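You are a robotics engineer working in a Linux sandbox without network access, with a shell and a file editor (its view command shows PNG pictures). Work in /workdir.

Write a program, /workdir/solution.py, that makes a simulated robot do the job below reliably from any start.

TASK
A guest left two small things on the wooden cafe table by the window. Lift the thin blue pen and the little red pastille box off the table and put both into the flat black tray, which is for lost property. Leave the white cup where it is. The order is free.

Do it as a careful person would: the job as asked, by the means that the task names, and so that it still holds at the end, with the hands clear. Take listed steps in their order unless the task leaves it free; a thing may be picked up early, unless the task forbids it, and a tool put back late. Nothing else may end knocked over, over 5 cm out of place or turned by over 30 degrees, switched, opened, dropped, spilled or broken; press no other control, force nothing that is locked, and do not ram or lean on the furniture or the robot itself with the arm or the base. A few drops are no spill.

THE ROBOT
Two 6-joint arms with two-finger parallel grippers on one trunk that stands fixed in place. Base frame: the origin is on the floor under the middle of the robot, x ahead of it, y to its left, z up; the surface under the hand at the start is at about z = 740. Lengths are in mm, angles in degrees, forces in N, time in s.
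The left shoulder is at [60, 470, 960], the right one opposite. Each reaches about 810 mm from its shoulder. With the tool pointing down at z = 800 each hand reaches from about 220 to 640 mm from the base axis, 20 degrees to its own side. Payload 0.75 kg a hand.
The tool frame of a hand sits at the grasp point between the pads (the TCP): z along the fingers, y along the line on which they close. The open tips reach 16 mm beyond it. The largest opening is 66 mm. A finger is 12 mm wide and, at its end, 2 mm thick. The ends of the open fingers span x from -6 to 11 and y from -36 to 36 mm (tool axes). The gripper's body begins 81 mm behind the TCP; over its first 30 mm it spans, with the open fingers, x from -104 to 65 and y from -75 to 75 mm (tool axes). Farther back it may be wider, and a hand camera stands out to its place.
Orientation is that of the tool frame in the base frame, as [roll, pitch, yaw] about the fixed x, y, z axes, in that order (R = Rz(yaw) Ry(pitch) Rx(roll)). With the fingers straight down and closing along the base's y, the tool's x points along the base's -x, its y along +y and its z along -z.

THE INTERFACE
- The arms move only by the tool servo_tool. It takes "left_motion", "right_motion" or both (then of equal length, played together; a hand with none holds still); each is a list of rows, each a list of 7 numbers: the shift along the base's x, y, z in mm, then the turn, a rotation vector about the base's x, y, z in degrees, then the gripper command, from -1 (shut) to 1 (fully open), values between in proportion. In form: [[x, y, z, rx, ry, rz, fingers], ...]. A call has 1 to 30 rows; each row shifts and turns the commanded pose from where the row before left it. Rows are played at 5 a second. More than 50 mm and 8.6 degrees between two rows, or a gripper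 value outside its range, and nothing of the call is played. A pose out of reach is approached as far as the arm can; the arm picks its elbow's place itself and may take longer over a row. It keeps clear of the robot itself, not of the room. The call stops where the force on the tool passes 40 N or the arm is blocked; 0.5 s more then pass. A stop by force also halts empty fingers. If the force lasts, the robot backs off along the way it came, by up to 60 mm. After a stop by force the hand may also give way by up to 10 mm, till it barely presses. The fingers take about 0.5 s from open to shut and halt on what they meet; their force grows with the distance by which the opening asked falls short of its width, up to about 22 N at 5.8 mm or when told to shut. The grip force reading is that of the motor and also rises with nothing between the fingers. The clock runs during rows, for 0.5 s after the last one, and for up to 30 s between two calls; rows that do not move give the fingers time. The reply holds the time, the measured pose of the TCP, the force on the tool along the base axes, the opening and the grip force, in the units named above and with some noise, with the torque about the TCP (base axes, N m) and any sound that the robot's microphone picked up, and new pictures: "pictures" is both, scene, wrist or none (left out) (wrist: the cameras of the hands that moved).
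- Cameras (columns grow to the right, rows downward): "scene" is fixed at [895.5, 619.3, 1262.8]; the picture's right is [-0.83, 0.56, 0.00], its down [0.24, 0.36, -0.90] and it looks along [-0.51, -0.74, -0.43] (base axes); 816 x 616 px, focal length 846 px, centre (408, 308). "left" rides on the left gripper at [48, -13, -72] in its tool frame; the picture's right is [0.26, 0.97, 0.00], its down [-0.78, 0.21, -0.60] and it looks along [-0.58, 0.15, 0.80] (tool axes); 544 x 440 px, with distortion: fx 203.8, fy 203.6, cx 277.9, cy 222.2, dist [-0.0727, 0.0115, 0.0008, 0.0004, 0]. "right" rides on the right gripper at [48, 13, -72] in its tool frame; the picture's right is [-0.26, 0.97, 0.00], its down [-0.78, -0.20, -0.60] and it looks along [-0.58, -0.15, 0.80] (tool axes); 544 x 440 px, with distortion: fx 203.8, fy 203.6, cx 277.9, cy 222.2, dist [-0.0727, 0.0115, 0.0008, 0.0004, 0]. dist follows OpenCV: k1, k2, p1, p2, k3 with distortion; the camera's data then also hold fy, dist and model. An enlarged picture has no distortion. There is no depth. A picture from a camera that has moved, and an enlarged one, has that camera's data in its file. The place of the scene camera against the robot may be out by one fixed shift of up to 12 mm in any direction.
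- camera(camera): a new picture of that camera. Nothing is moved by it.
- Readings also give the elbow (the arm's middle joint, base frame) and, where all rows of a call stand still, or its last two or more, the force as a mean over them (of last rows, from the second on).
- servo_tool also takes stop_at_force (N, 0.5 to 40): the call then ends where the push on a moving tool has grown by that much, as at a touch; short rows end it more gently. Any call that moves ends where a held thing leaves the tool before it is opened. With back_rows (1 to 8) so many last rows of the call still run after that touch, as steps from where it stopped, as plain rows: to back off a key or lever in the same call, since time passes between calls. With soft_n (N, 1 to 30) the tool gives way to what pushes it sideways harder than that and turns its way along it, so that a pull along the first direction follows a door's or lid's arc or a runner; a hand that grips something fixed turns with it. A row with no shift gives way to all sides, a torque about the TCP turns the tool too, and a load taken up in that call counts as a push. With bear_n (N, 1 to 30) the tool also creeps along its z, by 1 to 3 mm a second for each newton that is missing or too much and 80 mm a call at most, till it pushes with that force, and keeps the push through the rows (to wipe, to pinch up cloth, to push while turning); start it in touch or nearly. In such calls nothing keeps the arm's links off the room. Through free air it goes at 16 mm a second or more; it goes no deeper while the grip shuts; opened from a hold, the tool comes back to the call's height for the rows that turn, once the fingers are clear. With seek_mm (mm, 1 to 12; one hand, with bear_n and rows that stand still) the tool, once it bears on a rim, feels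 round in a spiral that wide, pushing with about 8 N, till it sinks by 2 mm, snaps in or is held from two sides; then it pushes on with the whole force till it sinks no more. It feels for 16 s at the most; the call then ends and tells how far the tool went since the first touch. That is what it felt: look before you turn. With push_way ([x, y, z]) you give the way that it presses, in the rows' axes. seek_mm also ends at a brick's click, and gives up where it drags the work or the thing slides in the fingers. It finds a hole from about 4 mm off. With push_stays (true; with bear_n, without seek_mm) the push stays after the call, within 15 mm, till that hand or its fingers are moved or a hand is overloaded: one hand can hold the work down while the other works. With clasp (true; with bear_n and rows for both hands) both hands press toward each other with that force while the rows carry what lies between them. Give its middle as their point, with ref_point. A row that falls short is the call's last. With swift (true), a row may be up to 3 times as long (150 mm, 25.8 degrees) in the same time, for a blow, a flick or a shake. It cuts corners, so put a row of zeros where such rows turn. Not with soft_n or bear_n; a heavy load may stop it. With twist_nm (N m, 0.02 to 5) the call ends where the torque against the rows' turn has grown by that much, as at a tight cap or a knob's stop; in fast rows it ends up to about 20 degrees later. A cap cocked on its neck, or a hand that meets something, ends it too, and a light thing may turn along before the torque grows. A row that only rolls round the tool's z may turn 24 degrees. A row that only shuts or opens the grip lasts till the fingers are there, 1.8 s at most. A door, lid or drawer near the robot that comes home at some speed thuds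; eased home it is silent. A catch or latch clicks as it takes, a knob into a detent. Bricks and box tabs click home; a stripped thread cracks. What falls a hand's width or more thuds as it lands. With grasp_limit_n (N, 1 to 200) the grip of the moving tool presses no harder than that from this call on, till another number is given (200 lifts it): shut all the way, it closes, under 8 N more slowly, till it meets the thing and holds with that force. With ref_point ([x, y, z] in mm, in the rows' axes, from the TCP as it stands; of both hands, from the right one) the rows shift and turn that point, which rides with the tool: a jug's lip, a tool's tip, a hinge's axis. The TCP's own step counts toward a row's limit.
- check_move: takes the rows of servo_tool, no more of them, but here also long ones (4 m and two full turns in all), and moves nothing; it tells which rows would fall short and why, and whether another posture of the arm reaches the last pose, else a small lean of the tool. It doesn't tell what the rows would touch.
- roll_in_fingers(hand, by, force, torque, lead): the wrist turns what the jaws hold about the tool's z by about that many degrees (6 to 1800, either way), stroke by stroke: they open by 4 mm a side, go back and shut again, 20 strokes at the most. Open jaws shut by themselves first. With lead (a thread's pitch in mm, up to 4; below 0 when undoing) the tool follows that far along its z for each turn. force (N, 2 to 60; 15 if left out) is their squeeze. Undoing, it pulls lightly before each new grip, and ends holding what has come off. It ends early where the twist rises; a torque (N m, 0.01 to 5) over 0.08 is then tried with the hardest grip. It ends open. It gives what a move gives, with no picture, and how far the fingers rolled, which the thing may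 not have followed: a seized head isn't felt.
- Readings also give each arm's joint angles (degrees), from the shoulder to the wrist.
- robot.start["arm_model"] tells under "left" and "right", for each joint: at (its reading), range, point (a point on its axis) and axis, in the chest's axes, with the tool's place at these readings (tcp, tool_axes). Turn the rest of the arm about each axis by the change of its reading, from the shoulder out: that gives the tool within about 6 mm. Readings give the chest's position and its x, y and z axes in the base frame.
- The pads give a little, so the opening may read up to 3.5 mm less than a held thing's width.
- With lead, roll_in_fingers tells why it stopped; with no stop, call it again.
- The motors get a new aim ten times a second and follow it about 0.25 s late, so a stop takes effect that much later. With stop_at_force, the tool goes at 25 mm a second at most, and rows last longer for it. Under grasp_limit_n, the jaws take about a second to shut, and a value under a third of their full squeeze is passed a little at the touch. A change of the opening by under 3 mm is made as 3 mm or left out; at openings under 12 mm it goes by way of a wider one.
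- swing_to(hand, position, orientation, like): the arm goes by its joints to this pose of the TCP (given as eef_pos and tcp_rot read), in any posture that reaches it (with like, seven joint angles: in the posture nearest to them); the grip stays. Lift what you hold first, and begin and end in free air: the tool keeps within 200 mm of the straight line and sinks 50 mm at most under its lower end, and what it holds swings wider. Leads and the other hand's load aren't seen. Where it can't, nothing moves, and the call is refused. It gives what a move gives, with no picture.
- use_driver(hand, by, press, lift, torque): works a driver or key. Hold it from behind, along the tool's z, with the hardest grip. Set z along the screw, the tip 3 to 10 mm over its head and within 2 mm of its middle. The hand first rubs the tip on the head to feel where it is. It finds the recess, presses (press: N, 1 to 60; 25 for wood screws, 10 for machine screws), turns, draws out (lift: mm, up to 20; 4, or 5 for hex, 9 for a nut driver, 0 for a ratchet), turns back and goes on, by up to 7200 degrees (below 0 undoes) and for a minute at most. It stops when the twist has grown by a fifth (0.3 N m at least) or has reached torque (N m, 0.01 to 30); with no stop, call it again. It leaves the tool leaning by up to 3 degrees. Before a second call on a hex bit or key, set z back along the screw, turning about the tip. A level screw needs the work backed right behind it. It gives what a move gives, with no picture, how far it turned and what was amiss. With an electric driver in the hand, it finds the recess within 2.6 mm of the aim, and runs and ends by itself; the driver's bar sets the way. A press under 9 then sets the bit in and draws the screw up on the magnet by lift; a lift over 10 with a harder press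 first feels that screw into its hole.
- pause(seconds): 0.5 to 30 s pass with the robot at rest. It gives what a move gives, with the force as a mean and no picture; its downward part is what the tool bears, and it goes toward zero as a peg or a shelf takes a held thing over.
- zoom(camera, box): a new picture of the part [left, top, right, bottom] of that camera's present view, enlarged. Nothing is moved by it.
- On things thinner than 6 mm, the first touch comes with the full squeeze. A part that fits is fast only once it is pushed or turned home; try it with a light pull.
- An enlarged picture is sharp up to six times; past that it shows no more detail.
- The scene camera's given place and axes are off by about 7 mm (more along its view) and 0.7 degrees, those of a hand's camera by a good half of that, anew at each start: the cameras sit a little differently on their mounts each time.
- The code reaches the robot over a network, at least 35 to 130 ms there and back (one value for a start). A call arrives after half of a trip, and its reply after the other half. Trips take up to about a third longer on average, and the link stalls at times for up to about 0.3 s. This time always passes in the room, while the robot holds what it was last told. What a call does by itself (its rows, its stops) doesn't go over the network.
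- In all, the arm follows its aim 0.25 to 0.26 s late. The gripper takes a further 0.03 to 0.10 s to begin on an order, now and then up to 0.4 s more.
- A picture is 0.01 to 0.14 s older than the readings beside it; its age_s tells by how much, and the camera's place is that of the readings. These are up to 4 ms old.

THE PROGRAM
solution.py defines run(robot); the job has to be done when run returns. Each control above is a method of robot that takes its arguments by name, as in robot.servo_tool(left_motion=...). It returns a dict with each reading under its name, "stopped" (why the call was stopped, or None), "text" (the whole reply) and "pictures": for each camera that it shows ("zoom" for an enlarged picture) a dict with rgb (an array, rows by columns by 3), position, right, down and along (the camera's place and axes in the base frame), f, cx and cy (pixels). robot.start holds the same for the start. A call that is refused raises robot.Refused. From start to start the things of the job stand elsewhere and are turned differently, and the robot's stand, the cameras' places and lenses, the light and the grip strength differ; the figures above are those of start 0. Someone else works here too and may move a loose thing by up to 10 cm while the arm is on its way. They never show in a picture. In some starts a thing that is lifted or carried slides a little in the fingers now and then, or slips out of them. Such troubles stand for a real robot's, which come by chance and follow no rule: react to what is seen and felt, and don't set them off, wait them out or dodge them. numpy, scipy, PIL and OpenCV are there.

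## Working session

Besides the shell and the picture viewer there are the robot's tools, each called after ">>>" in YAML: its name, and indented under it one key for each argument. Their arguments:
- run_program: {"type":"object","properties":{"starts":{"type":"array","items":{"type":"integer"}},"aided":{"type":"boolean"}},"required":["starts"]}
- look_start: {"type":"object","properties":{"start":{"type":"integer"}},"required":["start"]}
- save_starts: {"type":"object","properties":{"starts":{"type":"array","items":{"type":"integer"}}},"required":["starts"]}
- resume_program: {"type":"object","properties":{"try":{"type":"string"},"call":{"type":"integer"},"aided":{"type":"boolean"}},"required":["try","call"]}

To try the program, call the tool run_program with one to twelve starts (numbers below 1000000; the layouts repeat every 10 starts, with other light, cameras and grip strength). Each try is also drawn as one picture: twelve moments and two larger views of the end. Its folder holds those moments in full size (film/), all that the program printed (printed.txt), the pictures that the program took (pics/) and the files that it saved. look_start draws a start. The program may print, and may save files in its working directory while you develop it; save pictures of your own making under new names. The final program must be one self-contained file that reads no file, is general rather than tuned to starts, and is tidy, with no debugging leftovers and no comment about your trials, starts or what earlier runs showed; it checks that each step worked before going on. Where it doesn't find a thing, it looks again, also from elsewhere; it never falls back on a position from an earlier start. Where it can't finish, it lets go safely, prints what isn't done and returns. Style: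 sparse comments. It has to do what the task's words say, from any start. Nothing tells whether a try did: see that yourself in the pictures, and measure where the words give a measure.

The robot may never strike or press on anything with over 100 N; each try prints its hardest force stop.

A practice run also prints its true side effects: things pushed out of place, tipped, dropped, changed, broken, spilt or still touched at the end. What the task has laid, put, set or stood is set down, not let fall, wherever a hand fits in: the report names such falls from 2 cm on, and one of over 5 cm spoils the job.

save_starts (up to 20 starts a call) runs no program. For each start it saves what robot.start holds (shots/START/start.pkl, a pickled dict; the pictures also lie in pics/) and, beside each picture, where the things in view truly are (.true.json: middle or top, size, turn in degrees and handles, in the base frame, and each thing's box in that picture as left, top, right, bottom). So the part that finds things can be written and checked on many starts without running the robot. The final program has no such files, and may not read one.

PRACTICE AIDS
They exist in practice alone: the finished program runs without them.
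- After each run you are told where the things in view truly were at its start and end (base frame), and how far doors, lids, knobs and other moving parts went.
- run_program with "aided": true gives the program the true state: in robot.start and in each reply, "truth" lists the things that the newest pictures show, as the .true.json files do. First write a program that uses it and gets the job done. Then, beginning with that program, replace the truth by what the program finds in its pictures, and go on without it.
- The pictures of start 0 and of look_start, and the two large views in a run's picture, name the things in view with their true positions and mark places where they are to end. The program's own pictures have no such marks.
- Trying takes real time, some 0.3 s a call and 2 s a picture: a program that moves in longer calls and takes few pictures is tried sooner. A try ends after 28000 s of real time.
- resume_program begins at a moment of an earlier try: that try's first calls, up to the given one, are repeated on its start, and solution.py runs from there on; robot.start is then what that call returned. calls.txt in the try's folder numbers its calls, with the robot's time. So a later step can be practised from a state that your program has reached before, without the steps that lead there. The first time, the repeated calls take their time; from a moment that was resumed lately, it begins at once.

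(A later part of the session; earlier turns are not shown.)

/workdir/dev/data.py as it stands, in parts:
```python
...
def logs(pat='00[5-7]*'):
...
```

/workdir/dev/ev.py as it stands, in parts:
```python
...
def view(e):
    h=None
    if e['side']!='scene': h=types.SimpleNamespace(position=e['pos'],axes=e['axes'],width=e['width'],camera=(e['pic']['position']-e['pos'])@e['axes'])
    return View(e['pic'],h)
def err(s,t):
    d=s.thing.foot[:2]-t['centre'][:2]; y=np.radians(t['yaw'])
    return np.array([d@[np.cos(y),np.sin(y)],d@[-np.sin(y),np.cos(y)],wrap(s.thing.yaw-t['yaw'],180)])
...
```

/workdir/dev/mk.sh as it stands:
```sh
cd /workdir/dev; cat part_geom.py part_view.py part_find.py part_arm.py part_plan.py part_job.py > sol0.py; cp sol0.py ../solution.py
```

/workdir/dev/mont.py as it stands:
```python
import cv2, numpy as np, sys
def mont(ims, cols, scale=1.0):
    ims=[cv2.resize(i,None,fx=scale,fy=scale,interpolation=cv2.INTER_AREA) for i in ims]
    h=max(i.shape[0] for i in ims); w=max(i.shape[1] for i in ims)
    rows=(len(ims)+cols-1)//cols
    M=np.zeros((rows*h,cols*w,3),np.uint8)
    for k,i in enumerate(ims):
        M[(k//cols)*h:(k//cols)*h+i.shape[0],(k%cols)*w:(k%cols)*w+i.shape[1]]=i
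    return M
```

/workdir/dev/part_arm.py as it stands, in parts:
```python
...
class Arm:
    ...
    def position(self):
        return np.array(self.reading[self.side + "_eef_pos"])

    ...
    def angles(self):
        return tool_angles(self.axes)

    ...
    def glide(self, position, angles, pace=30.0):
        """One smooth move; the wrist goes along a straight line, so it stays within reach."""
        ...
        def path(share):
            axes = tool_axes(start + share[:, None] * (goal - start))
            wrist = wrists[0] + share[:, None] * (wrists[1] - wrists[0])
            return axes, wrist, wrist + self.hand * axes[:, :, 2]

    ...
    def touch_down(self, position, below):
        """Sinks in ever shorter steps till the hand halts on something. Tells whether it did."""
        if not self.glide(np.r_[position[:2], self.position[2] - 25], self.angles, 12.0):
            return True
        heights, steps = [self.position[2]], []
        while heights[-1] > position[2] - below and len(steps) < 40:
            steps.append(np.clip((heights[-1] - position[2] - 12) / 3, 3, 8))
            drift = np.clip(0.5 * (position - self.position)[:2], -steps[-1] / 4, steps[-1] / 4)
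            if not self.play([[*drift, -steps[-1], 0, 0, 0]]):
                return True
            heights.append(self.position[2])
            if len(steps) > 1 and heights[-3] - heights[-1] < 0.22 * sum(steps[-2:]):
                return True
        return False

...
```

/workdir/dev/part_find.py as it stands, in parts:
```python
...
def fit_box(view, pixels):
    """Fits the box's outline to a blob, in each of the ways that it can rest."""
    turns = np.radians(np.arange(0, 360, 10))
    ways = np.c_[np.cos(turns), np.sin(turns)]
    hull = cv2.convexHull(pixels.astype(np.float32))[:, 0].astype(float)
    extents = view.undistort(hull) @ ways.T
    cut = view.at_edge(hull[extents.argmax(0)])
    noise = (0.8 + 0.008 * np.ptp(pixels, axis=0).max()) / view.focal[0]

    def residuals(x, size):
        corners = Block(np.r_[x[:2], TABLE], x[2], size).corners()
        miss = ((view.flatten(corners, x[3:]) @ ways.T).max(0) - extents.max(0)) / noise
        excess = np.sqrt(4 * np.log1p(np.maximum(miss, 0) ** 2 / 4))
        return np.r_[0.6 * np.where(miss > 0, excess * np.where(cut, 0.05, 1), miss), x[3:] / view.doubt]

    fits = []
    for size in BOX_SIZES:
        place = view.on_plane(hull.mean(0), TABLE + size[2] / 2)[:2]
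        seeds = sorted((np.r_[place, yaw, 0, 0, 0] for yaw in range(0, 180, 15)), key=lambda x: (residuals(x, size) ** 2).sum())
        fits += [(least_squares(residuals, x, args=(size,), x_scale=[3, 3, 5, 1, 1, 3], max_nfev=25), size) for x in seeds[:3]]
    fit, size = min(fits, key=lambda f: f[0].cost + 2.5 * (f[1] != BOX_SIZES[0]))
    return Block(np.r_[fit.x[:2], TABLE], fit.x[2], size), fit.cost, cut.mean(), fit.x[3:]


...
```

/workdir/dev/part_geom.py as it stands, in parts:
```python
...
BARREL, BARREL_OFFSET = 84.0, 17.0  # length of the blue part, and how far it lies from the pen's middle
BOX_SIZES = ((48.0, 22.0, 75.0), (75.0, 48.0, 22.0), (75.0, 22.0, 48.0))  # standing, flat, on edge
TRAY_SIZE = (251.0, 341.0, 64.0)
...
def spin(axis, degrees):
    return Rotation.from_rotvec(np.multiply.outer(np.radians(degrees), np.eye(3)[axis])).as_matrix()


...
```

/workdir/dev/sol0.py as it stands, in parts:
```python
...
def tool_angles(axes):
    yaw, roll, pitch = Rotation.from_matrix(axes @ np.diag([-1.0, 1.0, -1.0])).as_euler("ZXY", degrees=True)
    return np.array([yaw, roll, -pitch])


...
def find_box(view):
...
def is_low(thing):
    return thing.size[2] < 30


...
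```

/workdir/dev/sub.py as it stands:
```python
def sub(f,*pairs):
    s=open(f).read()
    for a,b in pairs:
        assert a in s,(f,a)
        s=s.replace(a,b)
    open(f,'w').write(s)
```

```bash
cd /workdir/dev && cat part_job.py
```

```text
# ---------------------------------------------------------------- the job

class Job:
    def __init__(self, robot):
        self.robot = robot
        self.arms = [Arm(robot, side) for side in ("left", "right")]
        self.seen = {}
        self.tray = None
        self.scene_error = None
        self.footing = []  # places where something has stood, so there is table under them

    def look(self, arm=None, tag=""):
        camera = arm.side if arm else "scene"
        reply = self.robot.camera(camera=camera)
        dbg_log(self, reply, arm, tag) #DBG
        return View(reply["pictures"][camera], arm, None if arm else self.scene_error)

    def note(self, view):
        """Takes over whatever the picture shows better than it is known, or elsewhere."""
        found = {name: find(view) for name, find in FINDERS.items()}
        for name, new in found.items():
            old = self.seen.get(name)
            if new and (not old or new.doubt < old.doubt or new.whole and
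                        np.hypot(*(new.thing.foot - old.thing.foot)[:2]) > new.doubt + old.doubt + 20):
                self.seen[name] = new
        return found

    def make_room(self, arm):
        for other in self.arms:
            rest = np.array([340.0, np.sign(other.shoulder[1]) * 320, TABLE + 280])
            if other is not arm and np.linalg.norm(other.position - rest) > 40:
                other.travel(rest, (0, 0, 0))

    def look_at(self, target, distance, turn=0.0):
        plans = [(arm, *plan_view(arm, target, distance, turn)) for arm in self.arms]
        arm, position, angles, cost = min(plans, key=lambda p: p[3] + np.linalg.norm(p[0].position - p[1]) / 1000)
        if not np.isfinite(cost):
            return None
        self.make_room(arm)
        arm.rise(CLEAR_Z + TIP + 15)
        arm.opening = OPEN
        arm.travel(position, angles)
        return self.look(arm, "view")

    def sweep(self, hints):
        """Hand pictures of the likely places, then of the whole table."""
        places = [(hint, 280, turn) for turn in (0, 55) for hint in hints]
        places += [(place, 380, 0) for place in grid((380, 620), (-200, 200, 0), (TABLE,))]
        for place in places:
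            view = self.look_at(*place)
            if view:
                yield view

    def search(self, name):
        hints = [s.thing.foot for s in (self.seen.pop(name, None), FINDERS[name](self.look())) if s]
        for view in self.sweep(hints):
            found = self.note(view)[name]
            if found and not found.whole:
                closer = self.look_at(found.thing.foot, 250)
                found = closer and self.note(closer)[name] or found
            if found:
                self.seen[name] = found
                return
        raise Trouble(f"the {name} is not to be seen")

    def tray_moved(self):
        """Follows the tray with the fixed camera."""
        view = self.look(None, "watch")
        tray, share, _ = fit_tray(view, self.tray, 25.0)
        if share < 0.7 or tray.differs(self.tray, 12, 3):
            tray = find_tray(view)
        if not tray or not tray.differs(self.tray, 12, 3):
            return False
        self.tray = tray
        print("tray", tray.foot, tray.yaw, share) #DBG
        return True

    def survey(self):
        pictures = self.robot.start["pictures"]
        scene = View(pictures["scene"])
        for view in [scene] + [View(pictures[arm.side], arm) for arm in self.arms]:
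            self.note(view)
        self.tray = find_tray(scene)
        if self.tray:
            self.tray, _, self.scene_error = fit_tray(scene, self.tray)
        else:
            self.tray = next(filter(None, map(find_tray, self.sweep([]))), None)
        if not self.tray:
            raise Trouble("the tray is not to be seen")
        print("tray", self.tray.foot, self.tray.yaw) #DBG
        for name in FINDERS:
            if name not in self.seen or self.seen[name].doubt > 45:
                self.attempt(self.search, name)
        self.footing = [s.thing.foot for s in self.seen.values()] + list(self.tray.world(grid((-70, 70), (-110, 110), (0,))))

    def obstacles(self, name):
        return [ROBOT_SHELF] + tray_walls(self.tray) + [s.thing for other, s in self.seen.items() if other != name]

    def in_tray(self, name):
        seen = self.seen[name]
        inset = self.tray.inset(seen.thing.corners()).min()
        if inset > -60: print("in_tray", name, round(inset), round(seen.on_wood, 2)) #DBG
        return inset > 25 or inset > -25 and seen.on_wood < 0.3

    def plan(self, name):
        """A grasp, and a spot on the table if the thing had better be set down and taken anew on its way."""
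        thing, obstacles = self.seen[name].thing, self.obstacles(name)
        grasp = plan_direct(self.arms, thing, self.tray, obstacles)
        if not grasp or grasp.cost > 3.5:
            sides = ConvexHull(np.array(self.footing + [thing.foot])[:, :2]).equations
            places = grid(np.arange(250, 700, 20), np.arange(-350, 400, 20), (TABLE,))
            places = places[(places[:, :2] @ sides[:, :2].T + sides[:, 2]).max(1) < -10]
            first, spot = plan_relay(self.arms, thing, self.tray, places, obstacles)
            if first and (not grasp or first.cost + 2.5 < grasp.cost):
                return first, spot
        if not grasp:
            raise Trouble("no hand can take it there")
        return grasp, None

    def line_up(self, name, grasp):
        """Brings the open fingers over the thing by sight. Tells whether it still is where it was planned for."""
        arm, planned = grasp.arm, self.seen[name].thing
        position, angles = grasp.pose(planned)
        self.make_room(arm)
        arm.rise(CLEAR_Z + TIP + 15)
        arm.opening = openings(planned)[0]
        arm.travel(position - tool_axes(angles) @ [10, 0, 125], angles)
        found, before = self.note(self.look(arm, name + "_h1"))[name], None
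        for _ in range(6):
            if not found:
                arm.rise(CLEAR_Z + TIP + 15)
                self.search(name)
                return False
            self.seen[name] = found
            if found.thing.differs(planned, 35, 15):
                return False
            position, angles = grasp.pose(found.thing)
            position += spin(2, angles[0]) @ [-0.4 * max(grasp.tilt, 0), 0, 45 if is_low(planned) else 65]
            miss = (arm.position - position) @ spin(2, angles[0])
            print("  line", miss, round(wrap(arm.angles[0] - angles[0]), 1), found.whole) #DBG
            if before and not found.thing.differs(before, 7, 5) and abs(miss[0]) < 10 and abs(miss[1]) < 4:
                return True
            arm.move(position, angles, (3, 8), 15)
            found, before = FINDERS[name](self.look(arm, name + "_h2")), found.thing
        return False

    def take(self, name, grasp):
        arm, thing = grasp.arm, self.seen[name].thing
        position, angles = grasp.pose(thing)
        touched = arm.touch_down(position, 18 if is_low(thing) else 0)
        if arm.position[2] > position[2] + 14:
            raise Trouble("the fingers met something on their way down")
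        if touched:
            arm.ease_off(lift=False)
        found = FINDERS[name](self.look(arm, name + "_at"))
        if found and (found.whole or abs(wrap(found.thing.yaw - thing.yaw, 180)) < 12):
            miss = (grasp.pose(replace(thing, foot=found.thing.foot))[0] - arm.position) @ spin(2, angles[0])
            print("  at", miss, found.whole) #DBG
            if abs(miss[0]) > 28 or abs(miss[1]) > 11:
                self.seen[name] = found
                raise Trouble("it is not between the fingers")
        if not arm.grip(thing.size[1], PEN_GRIP if is_pen(thing) else BOX_GRIP):
            arm.release(openings(thing)[0])
            raise Trouble("the grip missed")
        print("  width", arm.width) #DBG

    def set_down(self, arm, spot):
        """Lowers the held thing till it rests. Tells whether it got down to the spot."""
        position = spot.thing.foot + grip_offset(spot.thing, spot.angles)[0]
        arm.touch_down(position, 12)
        print("  down", arm.position - position) #DBG
        if arm.position[2] > position[2] + (25 if is_low(spot.thing) else 40):
            return False
        arm.ease_off(lift=True)
        arm.release(openings(spot.thing)[1])
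        return True

    def carry(self, arm, spot):
        position = spot.thing.foot + grip_offset(spot.thing, spot.angles)[0]
        height = travel_height(spot.thing, spot.angles)
        arm.rise(height)
        arm.move(np.r_[position[:2], height + 10], spot.angles, (4, 10), 22)
        self.look(arm, "over") #DBG

    def deliver(self, name, grasp, relay):
        arm, thing, blocked = grasp.arm, self.seen[name].thing, []
        arm.rise(travel_height(thing, arm.angles))
        self.tray_moved()
        for _ in range(5):
            spot = relay or plan_spot(arm, thing, grasp.tilt, tray_places(self.tray, 10), self.obstacles(name) + blocked)
            if not spot:
                break
            print("  spot", spot.thing.foot, self.tray.local(spot.thing.foot), spot.angles, round(spot.cost, 1)) #DBG
            self.carry(arm, spot)
            self.seen[name] = Sighting(spot.thing, 15.0)
            if not self.tray_moved():
                if self.set_down(arm, spot):
                    return
                blocked.append(replace(spot.thing, size=(30.0, 30.0, 30.0)))
            if relay:
                break
        raise Trouble("there is no clear place to set it down")

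    def put_back(self, name, arm, origin):
        self.carry(arm, origin)
        if not self.set_down(arm, origin):
            arm.release(openings(origin.thing)[1])
        self.seen[name] = Sighting(origin.thing, 15.0)

    def transfer(self, name):
        """One go at getting the thing into the tray, or a stage nearer to it."""
        self.tray_moved()
        grasp, relay = self.plan(name)
        print(name, grasp.arm.side, self.seen[name].thing.foot, round(grasp.yaw), grasp.tilt, round(grasp.cost, 1), self.seen[name].thing.size, relay is not None) #DBG
        if not self.line_up(name, grasp):
            return
        arm, thing = grasp.arm, self.seen[name].thing
        self.take(name, grasp)
        try:
            self.deliver(name, grasp, relay)
        except Dropped as trouble:
            print(f"{name}: {trouble}")
            self.seen[name] = Sighting(replace(thing, foot=np.r_[arm.position[:2], TABLE]), 60.0)
            self.search(name)
            return
        finally:
            if arm.held_width:
                self.put_back(name, arm, Spot(thing, grasp.pose(thing)[1], 0.0))
        arm.rise(CLEAR_Z + TIP + 40)
        found = FINDERS[name](self.look(arm, name + "_left"))
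        if found and found.whole:
            self.seen[name] = found

    def put_away(self, name):
        for _ in range(8):
            if name not in self.seen:
                self.search(name)
            if self.in_tray(name):
                return
            self.attempt(self.transfer, name)

    def check(self):
        """Looks the tray over from above and tells what is not in it."""
        self.tray_moved()
        inside = [s.thing.foot for name, s in self.seen.items() if name in THINGS and self.tray.inset(s.thing.foot) > 0]
        view = self.look_at(np.mean(inside or [self.tray.foot], axis=0), 280)
        for name in THINGS:
            found = view and FINDERS[name](view)
            if found and found.whole:
                self.seen[name] = found
            else:
                self.attempt(self.search, name)
        return [name for name in THINGS if name not in self.seen or not self.in_tray(name)]

    def attempt(self, step, *args):
        try:
            step(*args)
        except (Trouble, self.robot.Refused) as trouble:
            print(*args, trouble, sep=": ")

    def work(self):
        self.survey()
        for _ in range(3):
            for name in self.missing:
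                self.attempt(self.put_away, name)
            self.missing = self.check()
            if not self.missing:
                return


def run(robot):
    job = Job(robot)
    job.missing = list(THINGS)
    job.attempt(job.work)
    for name in job.missing:
        print(f"Not done: the {name} is not in the tray.")
    if not job.missing:
        print("The pen and the pastille box are in the tray.")
import pickle #DBG
np.set_printoptions(precision=1, suppress=True, linewidth=170) #DBG
LOG = [] #DBG
def dbg_log(job, r, arm, tag): #DBG
    side = arm.side if arm else "scene"; a = arm or job.arms[0] #DBG
    LOG.append(dict(tag=tag, side=side, pic=r["pictures"][side], pos=a.position, axes=a.axes, width=a.width, truth=r.get("truth", []), tray=job.tray and (job.tray.foot, job.tray.yaw))) #DBG
    with open("log.pkl", "ab") as f: pickle.dump(LOG[-1], f) #DBG
```

```bash
cd /workdir && ls runs | tail -12; cat runs/011_start1/printed.txt; cat dev/show.py dev/ev.py dev/data.py dev/sub.py; ls runs/011_start1
```

```text
008_start5
009_start0
009_start3
009_start5
010_start0
010_start3
010_start5
011_start1
011_start4
011_start5
011_start7
011_start8
tray [701.8 123.4 740. ] 2.0662713415559653
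pen left [350.2 286.2 740. ] 197 40.0 6.5 (142.0, 11.0, 10.0) False
  line [-49.3  -9.7  60.2] 0.0 True
pen left [370.1 211.5 740. ] -176 40.0 6.4 (142.0, 11.0, 10.0) False
  line [-50.8  -2.7  71.5] -1.0 True
  line [-0.1 -1.2 -3.3] 0.3 True
  at [-1.2  0.2  0.9] True
  width 8.7
  spot [710.  191.4 743.5] [10.6 67.6  3.5] [-28.4   8.   40. ] 2.7
  down [ 1.1  0.3 98.9]
  spot [647.5 157.9 743.5] [-53.1  36.4   3.5] [-73.4   0.   40. ] 6.3
  down [ 2.2 -1.2 -2.7]
in_tray pen 49 0.5
box left [310.2 -32.4 740. ] 246 40.0 3.4 (48.0, 22.0, 75.0) False
box left [311.6 -38.4 740. ] 243 40.0 6.0 (75.0, 22.0, 48.0) False
  line [-53.1   7.5  39.2] -2.2 True
box left [307.  -36.7 740. ] 241 40.0 3.3 (48.0, 22.0, 75.0) False
box left [309.1 -35.9 740. ] 241 40.0 6.0 (75.0, 22.0, 48.0) False
  line [-67.2  19.2  36.7] -7.4 True
box left [308.  -35.6 740. ] 242 40.0 3.3 (48.0, 22.0, 75.0) False
box left [304.3 -35.3 740. ] 244 40.0 6.0 (75.0, 22.0, 48.0) False
box left [302.1 -46.6 740. ] 241 40.0 3.3 (48.0, 22.0, 75.0) False
box left [306.4 -34.9 740. ] 243 40.0 6.0 (75.0, 22.0, 48.0) False
in_tray pen 52 0.05
box left [313.7 -37.2 740. ] 249 40.0 3.4 (48.0, 22.0, 75.0) False
  line [-74.8  -7.7  34.5] 7.5 True
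  line [21.  -1.4 -0.2] -2.5 False
  line [-13.5  -1.   -3.5] 2.3 True
  line [10.1  1.1  0.5] -2.8 False
  line [-9.  -0.9 -6.1] 3.0 True
  line [4.6 1.4 4.1] -2.5 False
  at [-4.2  0.7  0.9] True
  width 21.3
  spot [710.  191.4 743.5] [10.6 67.6  3.5] [-28.4   0.   40. ] 1.5
  down [ 2.  -0.5  5.9]
in_tray box 81 0.5
in_tray pen 51 0.05
in_tray box 77 0.08
The pen and the pastille box are in the tray.
import pickle,sys,cv2,numpy as np
from data import load
from mont import mont
def show(run,tags=None,cols=4,scale=.8,out='m1.png'):
    log=load(f'/workdir/runs/{run}/log.pkl'); ims=[]
    for k,e in enumerate(log):
        if tags and not any(t in e['tag'] for t in tags): continue
        if e['side']=='scene' and not tags: continue
        i=cv2.resize(e['pic']['rgb'][...,::-1].copy(),(544,440)); cv2.putText(i,f"{k} {e['tag']}",(10,430),0,.9,(0,255,0),2); ims.append(i)
    cv2.imwrite(out,mont(ims,cols,scale))
if __name__=='__main__': show(sys.argv[1],sys.argv[2:])
import sys,types,time
from sol0 import *; from data import *; from mont import mont
np.set_printoptions(precision=1,suppress=True,linewidth=170)
def view(e):
    h=None
    if e['side']!='scene': h=types.SimpleNamespace(position=e['pos'],axes=e['axes'],width=e['width'],camera=(e['pic']['position']-e['pos'])@e['axes'])
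    return View(e['pic'],h)
def err(s,t):
    d=s.thing.foot[:2]-t['centre'][:2]; y=np.radians(t['yaw'])
    return np.array([d@[np.cos(y),np.sin(y)],d@[-np.sin(y),np.cos(y)],wrap(s.thing.yaw-t['yaw'],180)])
def draw(v,e,blocks,error=(0,0,0)):
    im=e['pic']['rgb'][...,::-1].copy(); im[v.blind]=im[v.blind]//2+np.array([60,0,0],np.uint8)
    for b in blocks:
        C=b.corners()
        for i in range(8):
            for j in (1,2,4):
                if i&j==0:
                    u=v.project(C[i]+np.linspace(0,1,8)[:,None]*(C[i|j]-C[i]),error); cv2.polylines(im,[np.clip(u,-3000,3000).round().astype(np.int32)],False,(0,255,0),1)
    im=cv2.resize(im,(544,440),interpolation=cv2.INTER_AREA); cv2.putText(im,e['name'],(5,430),0,.7,(0,255,255),2)
    return im
import pickle,json,glob,os,numpy as np
from scipy.spatial.transform import Rotation
def T2(things):
    return {t['name'].split()[-1]:t for t in things}
def starts(ids=None):
    for s in ids or sorted(int(os.path.basename(d)) for d in glob.glob('/workdir/shots/*')):
        st=pickle.load(open(f'/workdir/shots/{s}/start.pkl','rb')); T={}
        for c in ('scene','left','right'): T.update(T2(json.load(open(f'/workdir/shots/{s}/pics/000_{c}.true.json'))['things']))
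        for c in ('scene','left','right'):
            e=dict(name=f's{s}_{c}',run=f's{s}',tag='start',side=c,pic=st['pictures'][c],T=T,seen=list(T2(json.load(open(f'/workdir/shots/{s}/pics/000_{c}.true.json'))['things'])))
            if c!='scene': e.update(pos=np.array(st[c+'_eef_pos']),axes=Rotation.from_euler('xyz',st[c+'_tcp_rot'],degrees=True).as_matrix(),width=st[c+'_gripper_width'])
            yield e
def load(f):
    L=[]; h=open(f,'rb')
    while True:
        try: x=pickle.load(h)
        except EOFError: return L
        L+=x if isinstance(x,list) else [x]
def logs(pat='00[5-7]*'):
    for f in sorted(glob.glob(f'/workdir/runs/{pat}/log.pkl')):
        run=f.split('/')[-2]; s=int(run.split('start')[1])%10
        T={}
        for c in ('scene','left','right'): T.update(T2(json.load(open(f'/workdir/shots/{s}/pics/000_{c}.true.json'))['things']))
        for k,e in enumerate(load(f)):
            T=dict(T); T.update(T2(e['truth']))
            e.update(name=f"{run[1:3]}s{run.split('start')[1]}_{k}_{e['tag']}",run=run,T=T,seen=list(T2(e['truth']))); yield e
def sub(f,*pairs):
    s=open(f).read()
    for a,b in pairs:
        assert a in s,(f,a)
        s=s.replace(a,b)
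    open(f,'w').write(s)
calls.txt
film
film.png
log.pkl
pics
printed.txt
solution.py
```

View /workdir/start0/pics/000_scene.png

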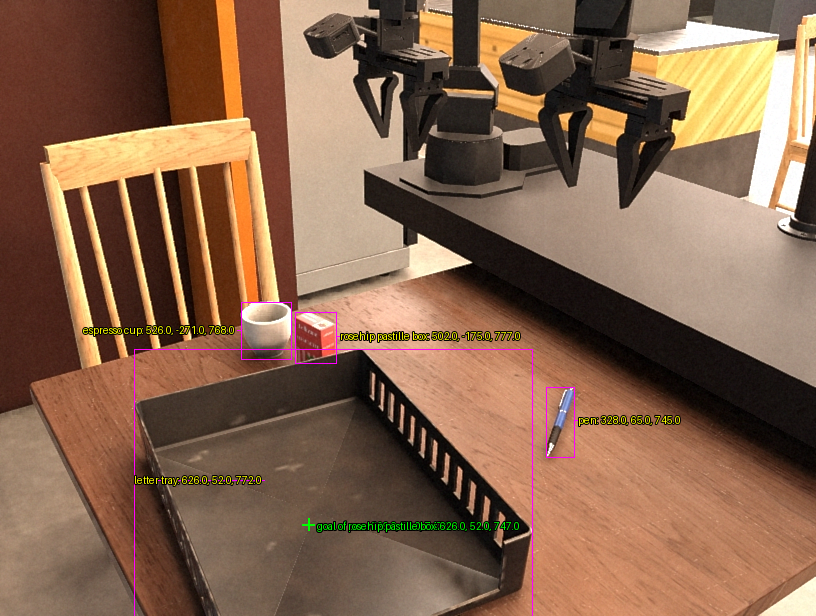

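```bash
cd /workdir/dev && python3 show.py 011_start1 box_h1 box_h2 box_at && python3 - <<'E'
from ev import *
for e in logs('011_start1'):
    if e['tag'].startswith('box_h') or e['tag']=='box_at':
        v=view(e); s=find_box(v)
        print(e['name'], e['pos'], tool_angles(e['axes']), s and (s.thing.size, err(s,e['T']['box']), round(s.doubt,1), s.whole, s.info))
E
```

```text
11s1_14_box_h1 [342.8  40.  904.3] [-113.7    1.4   40.7] ((75.0, 22.0, 48.0), array([ 4.6,  0.7, -0.6]), np.float64(17.2), np.True_, (np.float64(2.787281334644112), np.float64(0.0), array([-0.9, -1.5,  0.7])))
11s1_16_box_h1 [345.7  35.8 865.7] [-116.7    0.3   39.7] ((75.0, 22.0, 48.0), array([ 1. , -6.8,  1.4]), np.float64(15.3), np.True_, (np.float64(3.051996488786362), np.float64(0.0), array([ 1.6,  0.6, -0.3])))
11s1_17_box_h2 [316.2  -8.5 827.1] [-115.1    0.2   39.8] ((48.0, 22.0, 75.0), array([ 5. , -4.2, -2.6]), np.float64(10.0), np.True_, (np.float64(3.7586734634341186), np.float64(0.0), array([-2. ,  1.7,  9.9])))
11s1_19_box_h1 [346.3  32.8 895.6] [-118.5    0.2   40.8] ((75.0, 22.0, 48.0), array([ 3.4, -2.6, -3.1]), np.float64(16.4), np.True_, (np.float64(2.3931887209731486), np.float64(0.0), array([-0.3, -0.9,  0. ])))
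11s1_21_box_h1 [348.6  35.4 863.2] [-119.1    0.2   40.1] ((75.0, 22.0, 48.0), array([ 15.2, -10.6,   4.4]), np.float64(16.8), np.True_, (np.float64(6.3230349150003455), np.float64(0.0), array([-1.1,  4.8,  2.5])))
11s1_22_box_h2 [308.8 -19.5 827.4] [-111.4   -0.4   40. ] ((48.0, 22.0, 75.0), array([ 3.6, -3.8, -1.9]), np.float64(9.3), np.True_, (np.float64(2.851454167099252), np.float64(0.0), array([-1.3,  1.6,  9.2])))
11s1_24_box_h1 [347.1  31.  896.2] [-117.5    0.5   40.9] ((75.0, 22.0, 48.0), array([ 4.9, -7.2,  0.3]), np.float64(16.4), np.True_, (np.float64(3.0225245143618187), np.float64(0.0), array([0.7, 1.4, 1.1])))
11s1_26_box_h1 [340.2  41.7 869.8] [-116.     0.4   40.1] ((48.0, 22.0, 75.0), array([16.1, -4.2, -3.2]), np.float64(17.2), np.True_, (np.float64(5.091268061827303), np.float64(0.0), array([-5.1,  1.9,  8.8])))
11s1_28_box_h1 [341.5  23.3 900.4] [-118.9    1.2   40.2] ((75.0, 22.0, 48.0), array([ 3.7, -5.5, -0.5]), np.float64(15.7), np.True_, (np.float64(1.8708545758933393), np.float64(0.0), array([0.7, 0.7, 0.7])))
11s1_30_box_h1 [343.5  35.  872.4] [-117.2    0.6   40. ] ((48.0, 22.0, 75.0), array([16.5, -3.9, -3.4]), np.float64(16.8), np.True_, (np.float64(5.455509140060096), np.float64(0.0), array([-5.3,  2.2,  9.2])))
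11s1_36_box_h1 [343.8  43.4 888. ] [-111.5   -0.9   39.7] ((48.0, 22.0, 75.0), array([16.8, -3.7, -2.9]), np.float64(17.9), np.True_, (np.float64(6.255275392980795), np.float64(0.0), array([-5.1,  2.1,  8.2])))
11s1_37_box_h2 [312.5 -24.5 853.3] [-119.    -0.3   40.1] ((48.0, 22.0, 75.0), array([-4.5, -3.2, -0.4]), np.float64(16.4), np.False_, (np.float64(2.471777771240937), np.float64(0.4166666666666667), array([-0.4,  0.1,  8. ])))
11s1_38_box_h2 [324.2  -6.3 850. ] [-116.2   -0.1   39.9] ((48.0, 22.0, 75.0), array([ 8.4, -2.7, -2.5]), np.float64(11.6), np.True_, (np.float64(6.711589742067537), np.float64(0.0), array([-2.9,  1.4, 13.1])))
11s1_39_box_h2 [318.3 -19.9 854. ] [-118.8    0.2   39.9] ((48.0, 22.0, 75.0), array([-0.3, -2.6, -0. ]), np.float64(17.0), np.False_, (np.float64(5.820495728393013), np.float64(0.2777777777777778), array([-0.4,  0.3, 11.3])))
11s1_40_box_h2 [322.9  -9.2 847.4] [-115.7   -0.5   39.7] ((48.0, 22.0, 75.0), array([ 7.1, -2.7, -2.7]), np.float64(11.2), np.True_, (np.float64(7.210126367810715), np.float64(0.0), array([-2.5,  1.2, 12.9])))
11s1_41_box_h2 [319.2 -15.8 857.6] [-118.3    0.3   40.2] ((48.0, 22.0, 75.0), array([ 1.1, -3.7,  0.2]), np.float64(17.6), np.False_, (np.float64(5.8068323555668675), np.float64(0.19444444444444445), array([-0.3,  1.1, 11.3])))
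11s1_42_box_at [314.4 -26.  787.6] [-118.7    1.4   40.5] ((48.0, 22.0, 75.0), array([-3.2, -1.6,  4.6]), np.float64(6.7), np.True_, (np.float64(8.638512704198208), np.float64(0.0), array([ 1.7, -2.7,  4.8])))
```

View /workdir/dev/m1.png

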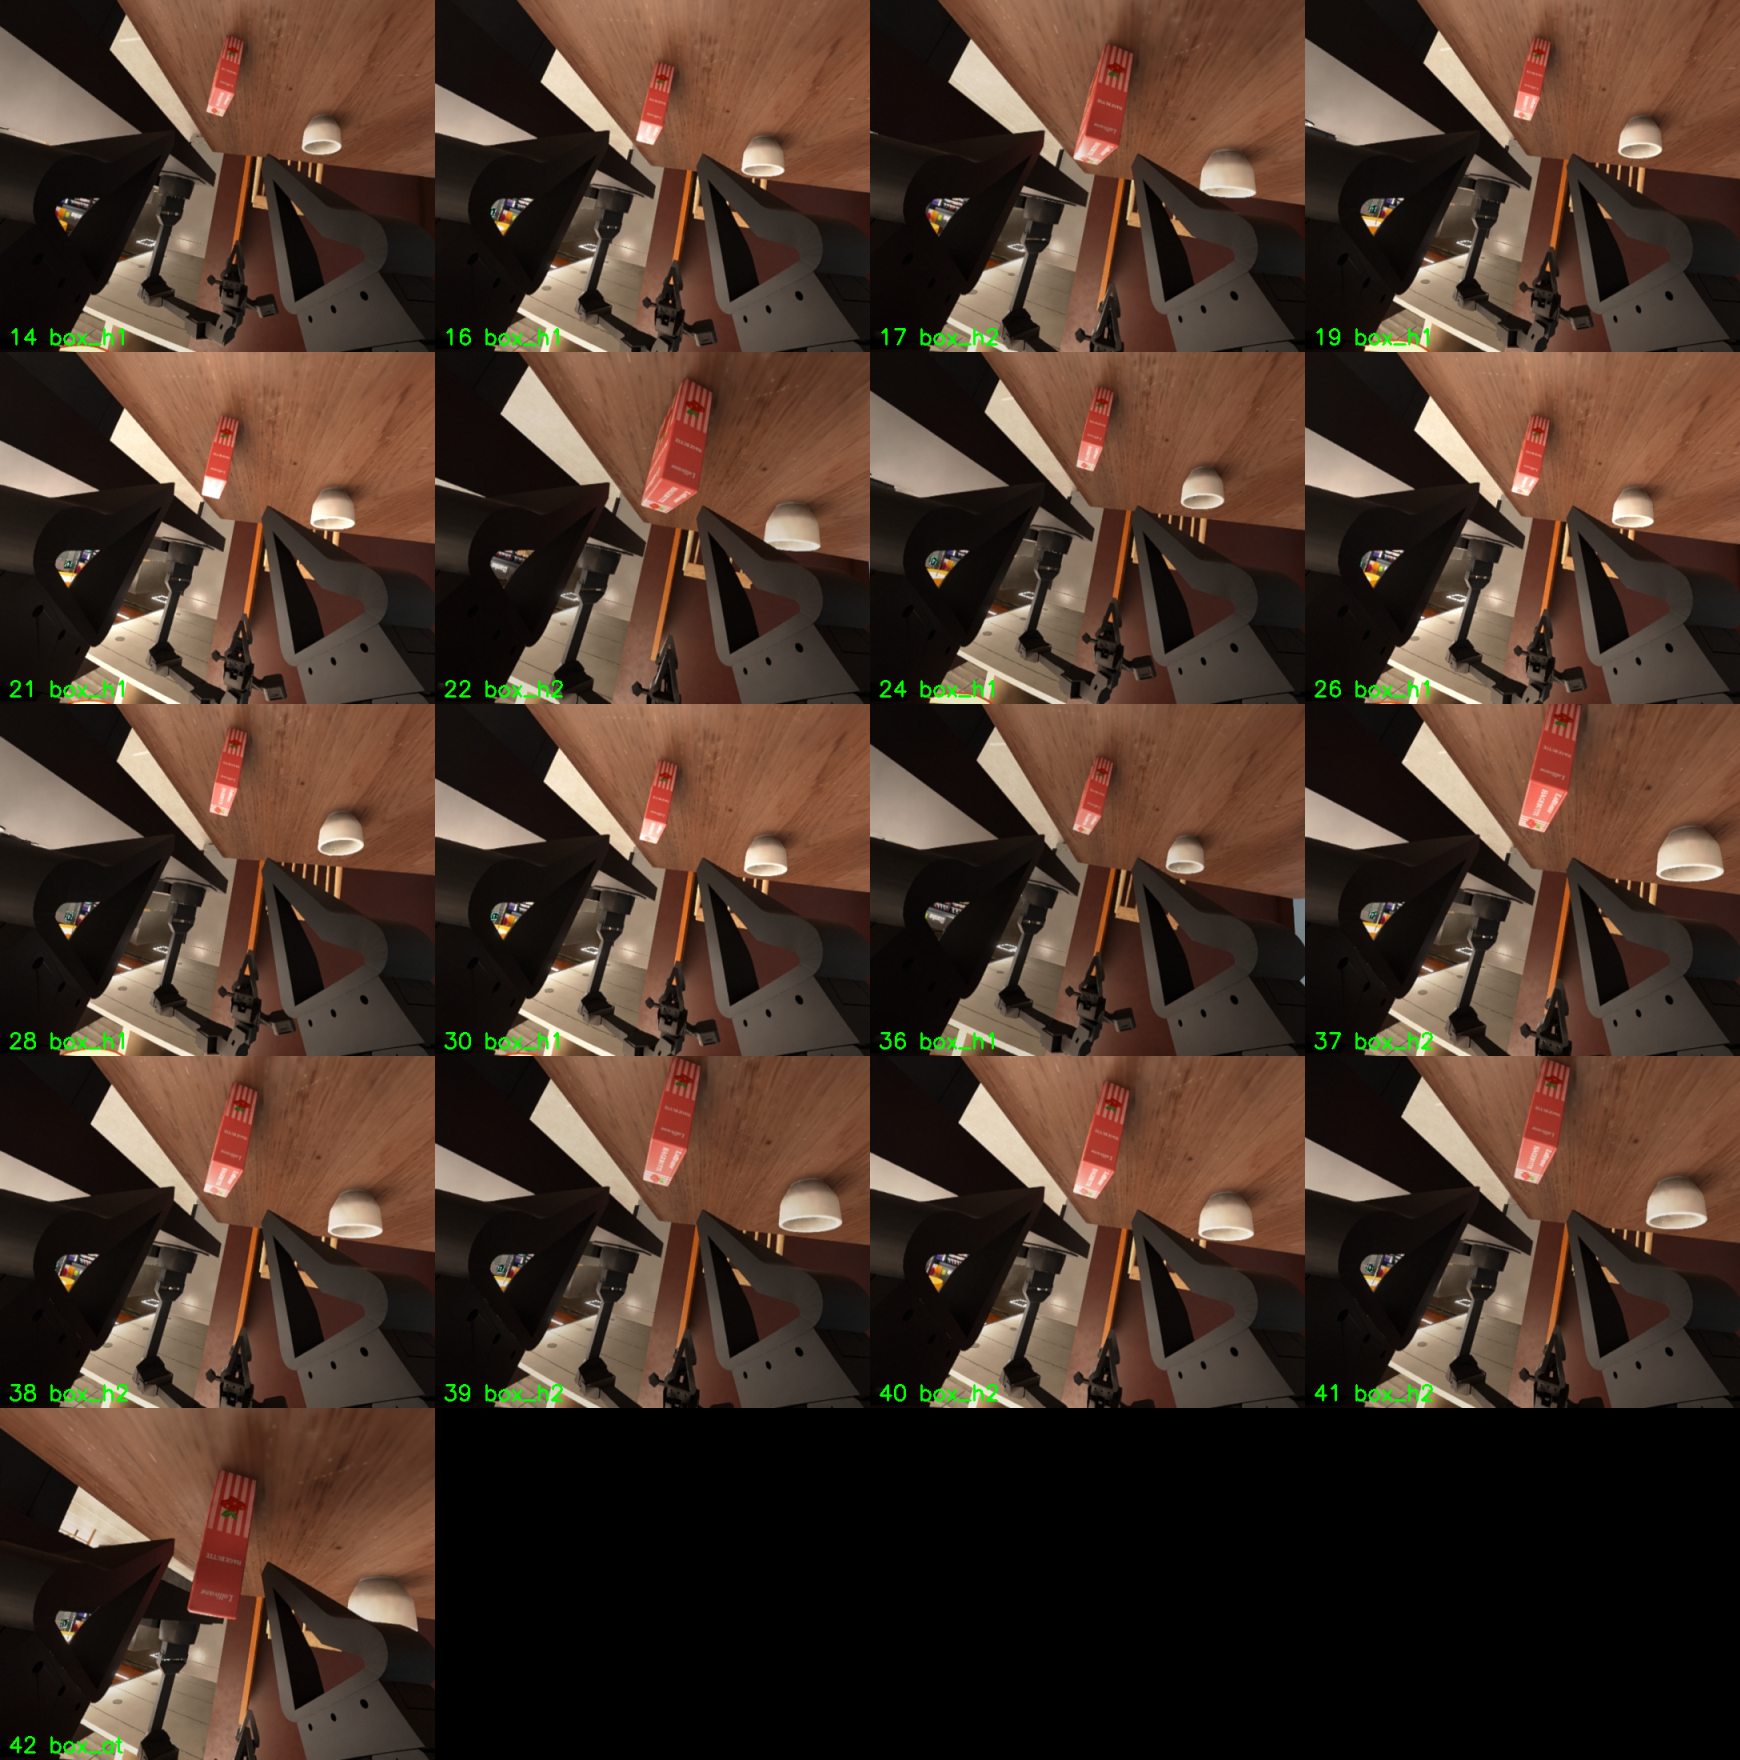

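```bash
cd /workdir && sed -n 1,200p runs/011_start1/calls.txt | cut -c1-230 | sed -n 25,75p
```

```text
25 41.2 s servo_tool
26 42.1 s servo_tool
27 42.9 s servo_tool
28 43.7 s servo_tool
29 44.5 s servo_tool
30 45.3 s servo_tool
31 46.2 s servo_tool
32 47.0 s servo_tool
33 47.8 s servo_tool
34 48.6 s servo_tool
35 49.4 s servo_tool
36 50.3 s servo_tool
37 51.1 s servo_tool
38 51.2 s camera
39 53.0 s servo_tool
40 54.3 s servo_tool
41 55.9 s servo_tool
42 57.9 s servo_tool
43 58.0 s camera
44 65.1 s servo_tool
45 65.9 s servo_tool
46 67.5 s servo_tool
47 68.6 s servo_tool
48 68.7 s camera
49 68.8 s camera
50 70.3 s servo_tool
51 71.1 s servo_tool
52 71.9 s servo_tool
53 72.7 s servo_tool
54 73.6 s servo_tool
55 75.1 s servo_tool
56 76.4 s servo_tool
57 79.4 s servo_tool
58 80.6 s servo_tool
59 80.7 s camera
60 80.8 s camera
61 82.3 s servo_tool
62 83.2 s servo_tool
63 84.0 s servo_tool
64 84.8 s servo_tool
65 85.6 s servo_tool
66 86.4 s servo_tool
67 87.2 s servo_tool
68 88.1 s servo_tool
69 88.9 s servo_tool
70 89.7 s servo_tool
71 90.5 s servo_tool
72 91.3 s servo_tool
73 92.2 s servo_tool
74 93.0 s servo_tool
75 93.8 s servo_tool
```

```bash
cd /workdir && cat > solution.py <<'E'
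import numpy as np
def run(robot):
    r=robot.start
    print(r['left_eef_pos'],r['left_tcp_rot'],r['left_joint angles'],r['left_wrist_force'])
    r=robot.servo_tool(left_motion=[[0,0,-25/4,0,0,0,-1]]*4)
    print(r['left_eef_pos'],r['left_joint angles'],r['left_wrist_force'])
    for k in range(14):
        r=robot.servo_tool(left_motion=[[0,0,-8,0,0,0,-1]])
        print(r['left_eef_pos'],r['left_joint angles'],r['left_wrist_force'],r['stopped'])
    print(r['text'])
E
```

```text
(no output)
```

>>> resume_program:
  try: "011_start1"
  call: 47

```text
start 1: the program ran to its end; ended at 82 s after 15 calls; force stops 0; side effects: office pens pen1 is still touched; picture: runs/012_start1/film.png
truly, at the start (base frame, mm): pen middle [363.0, 272.0, 745.0], turned 19.0 degrees; letter tray middle [687.0, 120.0, 772.0], turned 2.0 degrees; rosehip pastille box middle [313.0, -34.0, 777.0], turned -116.0 degrees; espresso cup middle [470.0, -175.0, 768.0], turned -90.0 degrees
truly, at the end (base frame, mm): pen middle [711.0, 198.0, 765.0], turned 155.0 degrees; letter tray middle [687.0, 120.0, 772.0], turned 2.0 degrees; rosehip pastille box middle [313.0, -34.0, 777.0], turned -116.0 degrees; espresso cup middle [470.0, -175.0, 768.0], turned -90.0 degrees
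[703.8, 194.0, 880.2] [169.7, 38.9, 145.3] [24.2, 54.0, 0.0, 46.5, -5.7, 39.8, -3.9] [2.2, -0.7, -7.0]
[706.7, 191.7, 877.0] [24.2, 54.0, 0.0, 48.0, -5.7, 36.4, -3.7] [17.8, -8.6, 0.5]
[706.1, 192.1, 872.2] [24.2, 53.9, 0.0, 49.2, -5.8, 35.0, -3.4] [15.3, -6.1, 1.6] None
[706.1, 192.3, 869.1] [24.2, 53.9, 0.0, 50.0, -6.0, 33.9, -3.2] [11.7, -5.4, 2.2] None
[706.5, 191.7, 867.9] [24.2, 53.9, 0.0, 50.5, -6.0, 32.9, -3.2] [6.6, -3.4, 4.2] None
[706.8, 191.6, 864.1] [24.2, 54.2, 0.0, 50.9, -6.2, 32.0, -3.0] [4.0, -1.3, 4.3] None
[707.8, 192.4, 855.7] [24.1, 54.9, 0.0, 51.1, -6.2, 31.0, -3.0] [4.6, -1.8, 5.5] None
[708.0, 192.4, 848.0] [24.1, 55.6, 0.0, 51.2, -6.4, 30.2, -2.8] [4.3, -2.4, 4.2] None
[707.4, 192.9, 840.3] [24.1, 56.1, 0.0, 51.8, -6.7, 29.1, -2.4] [2.9, -0.1, 4.8] None
[707.6, 193.1, 830.5] [24.1, 57.0, 0.0, 51.8, -7.0, 28.4, -2.0] [-1.6, 2.2, 5.5] None
[707.6, 192.7, 822.2] [24.1, 57.9, 0.0, 51.8, -7.1, 27.5, -2.0] [-2.8, 1.2, 5.1] None
[707.5, 193.0, 813.4] [24.1, 58.7, 0.0, 51.8, -7.3, 26.7, -1.8] [-2.5, 1.0, 5.6] None
[707.5, 193.0, 807.1] [24.1, 59.3, 0.0, 52.1, -7.6, 25.6, -1.5] [3.8, -3.2, 5.6] None
[707.1, 193.2, 798.5] [24.1, 60.1, 0.0, 52.1, -7.8, 24.8, -1.2] [3.7, -0.7, 4.7] None
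[705.2, 194.0, 785.5] [24.1, 61.3, 0.0, 52.0, -7.9, 24.5, -1.0] [-21.1, 10.1, 5.7] None
[706.0, 194.1, 779.0] [24.1, 62.1, 0.0, 51.9, -8.3, 23.6, -0.5] [-13.2, 6.1, 5.3] None
time_s: 81.5
left_eef_pos: [706.0, 194.1, 779.0]
left_tcp_rot: [169.4, 41.7, 145.0]
left_wrist_force: [-13.2, 6.1, 5.3]
left_torque: [0.06, 0.28, 0.03]
left_gripper_width: 8.7
left_finger_force: 33.0
left_joint angles: [24.1, 62.1, 0.0, 51.9, -8.3, 23.6, -0.5]
left_elbow: [327.8, 350.1, 1048.1]
right_eef_pos: [343.4, -316.5, 1021.1]
right_tcp_rot: [179.7, -0.6, -180.0]
right_wrist_force: [11.9, 7.9, 1.7]
right_torque: [0.08, -0.35, -0.04]
right_gripper_width: 66.0
right_finger_force: 0.2
right_joint angles: [28.1, -6.2, 0.0, 104.6, 0.5, 82.0, 28.0]
right_elbow: [84.0, -457.0, 1265.0]
left joints allow a turn about the tool's z of: [170.0, -170.0]
chest position: [0.0, 0.2, 960.0]
chest axes: [[1.0, 0.0, 0.0], [0.0, 1.0, 0.0], [0.0, 0.0, 1.0]]
```

```bash
cd /workdir/dev && python3 - <<'E'
from sub import sub
sub('part_arm.py',
('''        """Sinks in ever shorter steps till the hand halts on something. Tells whether it did."""
        if not self.glide(np.r_[position[:2], self.position[2] - 25], self.angles, 12.0):
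            return True
        heights, steps = [self.position[2]], []
''','''        """Sinks in ever shorter steps till the hand halts on something. Tells whether it did.

        Friction can hold the arm at first, so a halt high up counts only once it has moved freely or lags far.
        """
        aim = self.position[2] - 25
        if not self.glide(np.r_[position[:2], aim], self.angles, 12.0):
            return True
        heights, steps, free = [self.position[2]], [], False
'''),
('''            if len(steps) > 1 and heights[-3] - heights[-1] < 0.22 * sum(steps[-2:]):
                return True
''','''            aim -= steps[-1]
            free |= heights[-2] - heights[-1] > 0.85 * steps[-1]
            halted = len(steps) > 1 and heights[-3] - heights[-1] < 0.22 * sum(steps[-2:])
            if halted and (free or heights[-1] < position[2] + 14 or heights[-1] > aim + 55):
                return True
'''))
sub('part_find.py',
('''    fits = []
    for size in BOX_SIZES:
''','''    fits = []
    for size in BOX_SIZES:
'''),
('f[0].cost + 2.5 * (f[1] != BOX_SIZES[0]))','f[0].cost + BOX_SIZES[f[1]])'))
sub('part_geom.py',
('BOX_SIZES = ((48.0, 22.0, 75.0), (75.0, 48.0, 22.0), (75.0, 22.0, 48.0))  # standing, flat, on edge',
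 'BOX_SIZES = {(48.0, 22.0, 75.0): 0.0, (75.0, 48.0, 22.0): 2.5, (75.0, 22.0, 48.0): 8.0}  # standing, flat, on edge: how unlikely'))
sub('part_job.py',
('''            position += spin(2, angles[0]) @ [-0.4 * max(grasp.tilt, 0), 0, 45 if is_low(planned) else 65]
''','''            position += spin(2, angles[0]) @ [-0.011 * max(grasp.tilt, 0), 0, 1] * (45 if is_low(planned) else 65)
'''))
E
sh mk.sh; python3 - <<'E'
import os; os.chdir('/workdir/dev')
import sys; sys.path.insert(0,'.')
from ev import *
for e in logs('011_start1'):
    if e['tag'].startswith('box_h1'):
        v=view(e); s=find_box(v)
        print(e['name'], s and (s.thing.size, err(s,e['T']['box']), round(s.doubt,1), s.whole))
E
```

```text
11s1_14_box_h1 ((48.0, 22.0, 75.0), array([17.1, -1.3, -3.6]), np.float64(18.2), np.True_)
11s1_16_box_h1 ((48.0, 22.0, 75.0), array([18. , -6.1,  0.3]), np.float64(16.9), np.True_)
11s1_19_box_h1 ((48.0, 22.0, 75.0), array([14.9, -5.4, -4.2]), np.float64(17.3), np.True_)
11s1_21_box_h1 ((48.0, 22.0, 75.0), array([36.8, -8.3,  7.6]), np.float64(19.3), np.True_)
11s1_24_box_h1 ((48.0, 22.0, 75.0), array([16.9, -8.1,  0.9]), np.float64(17.4), np.True_)
11s1_26_box_h1 ((48.0, 22.0, 75.0), array([16.1, -4.2, -3.2]), np.float64(17.2), np.True_)
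11s1_28_box_h1 ((48.0, 22.0, 75.0), array([ 9.3, -7.3, -0.2]), np.float64(16.1), np.True_)
11s1_30_box_h1 ((48.0, 22.0, 75.0), array([16.5, -3.9, -3.4]), np.float64(16.8), np.True_)
11s1_36_box_h1 ((48.0, 22.0, 75.0), array([16.8, -3.7, -2.9]), np.float64(17.9), np.True_)
```

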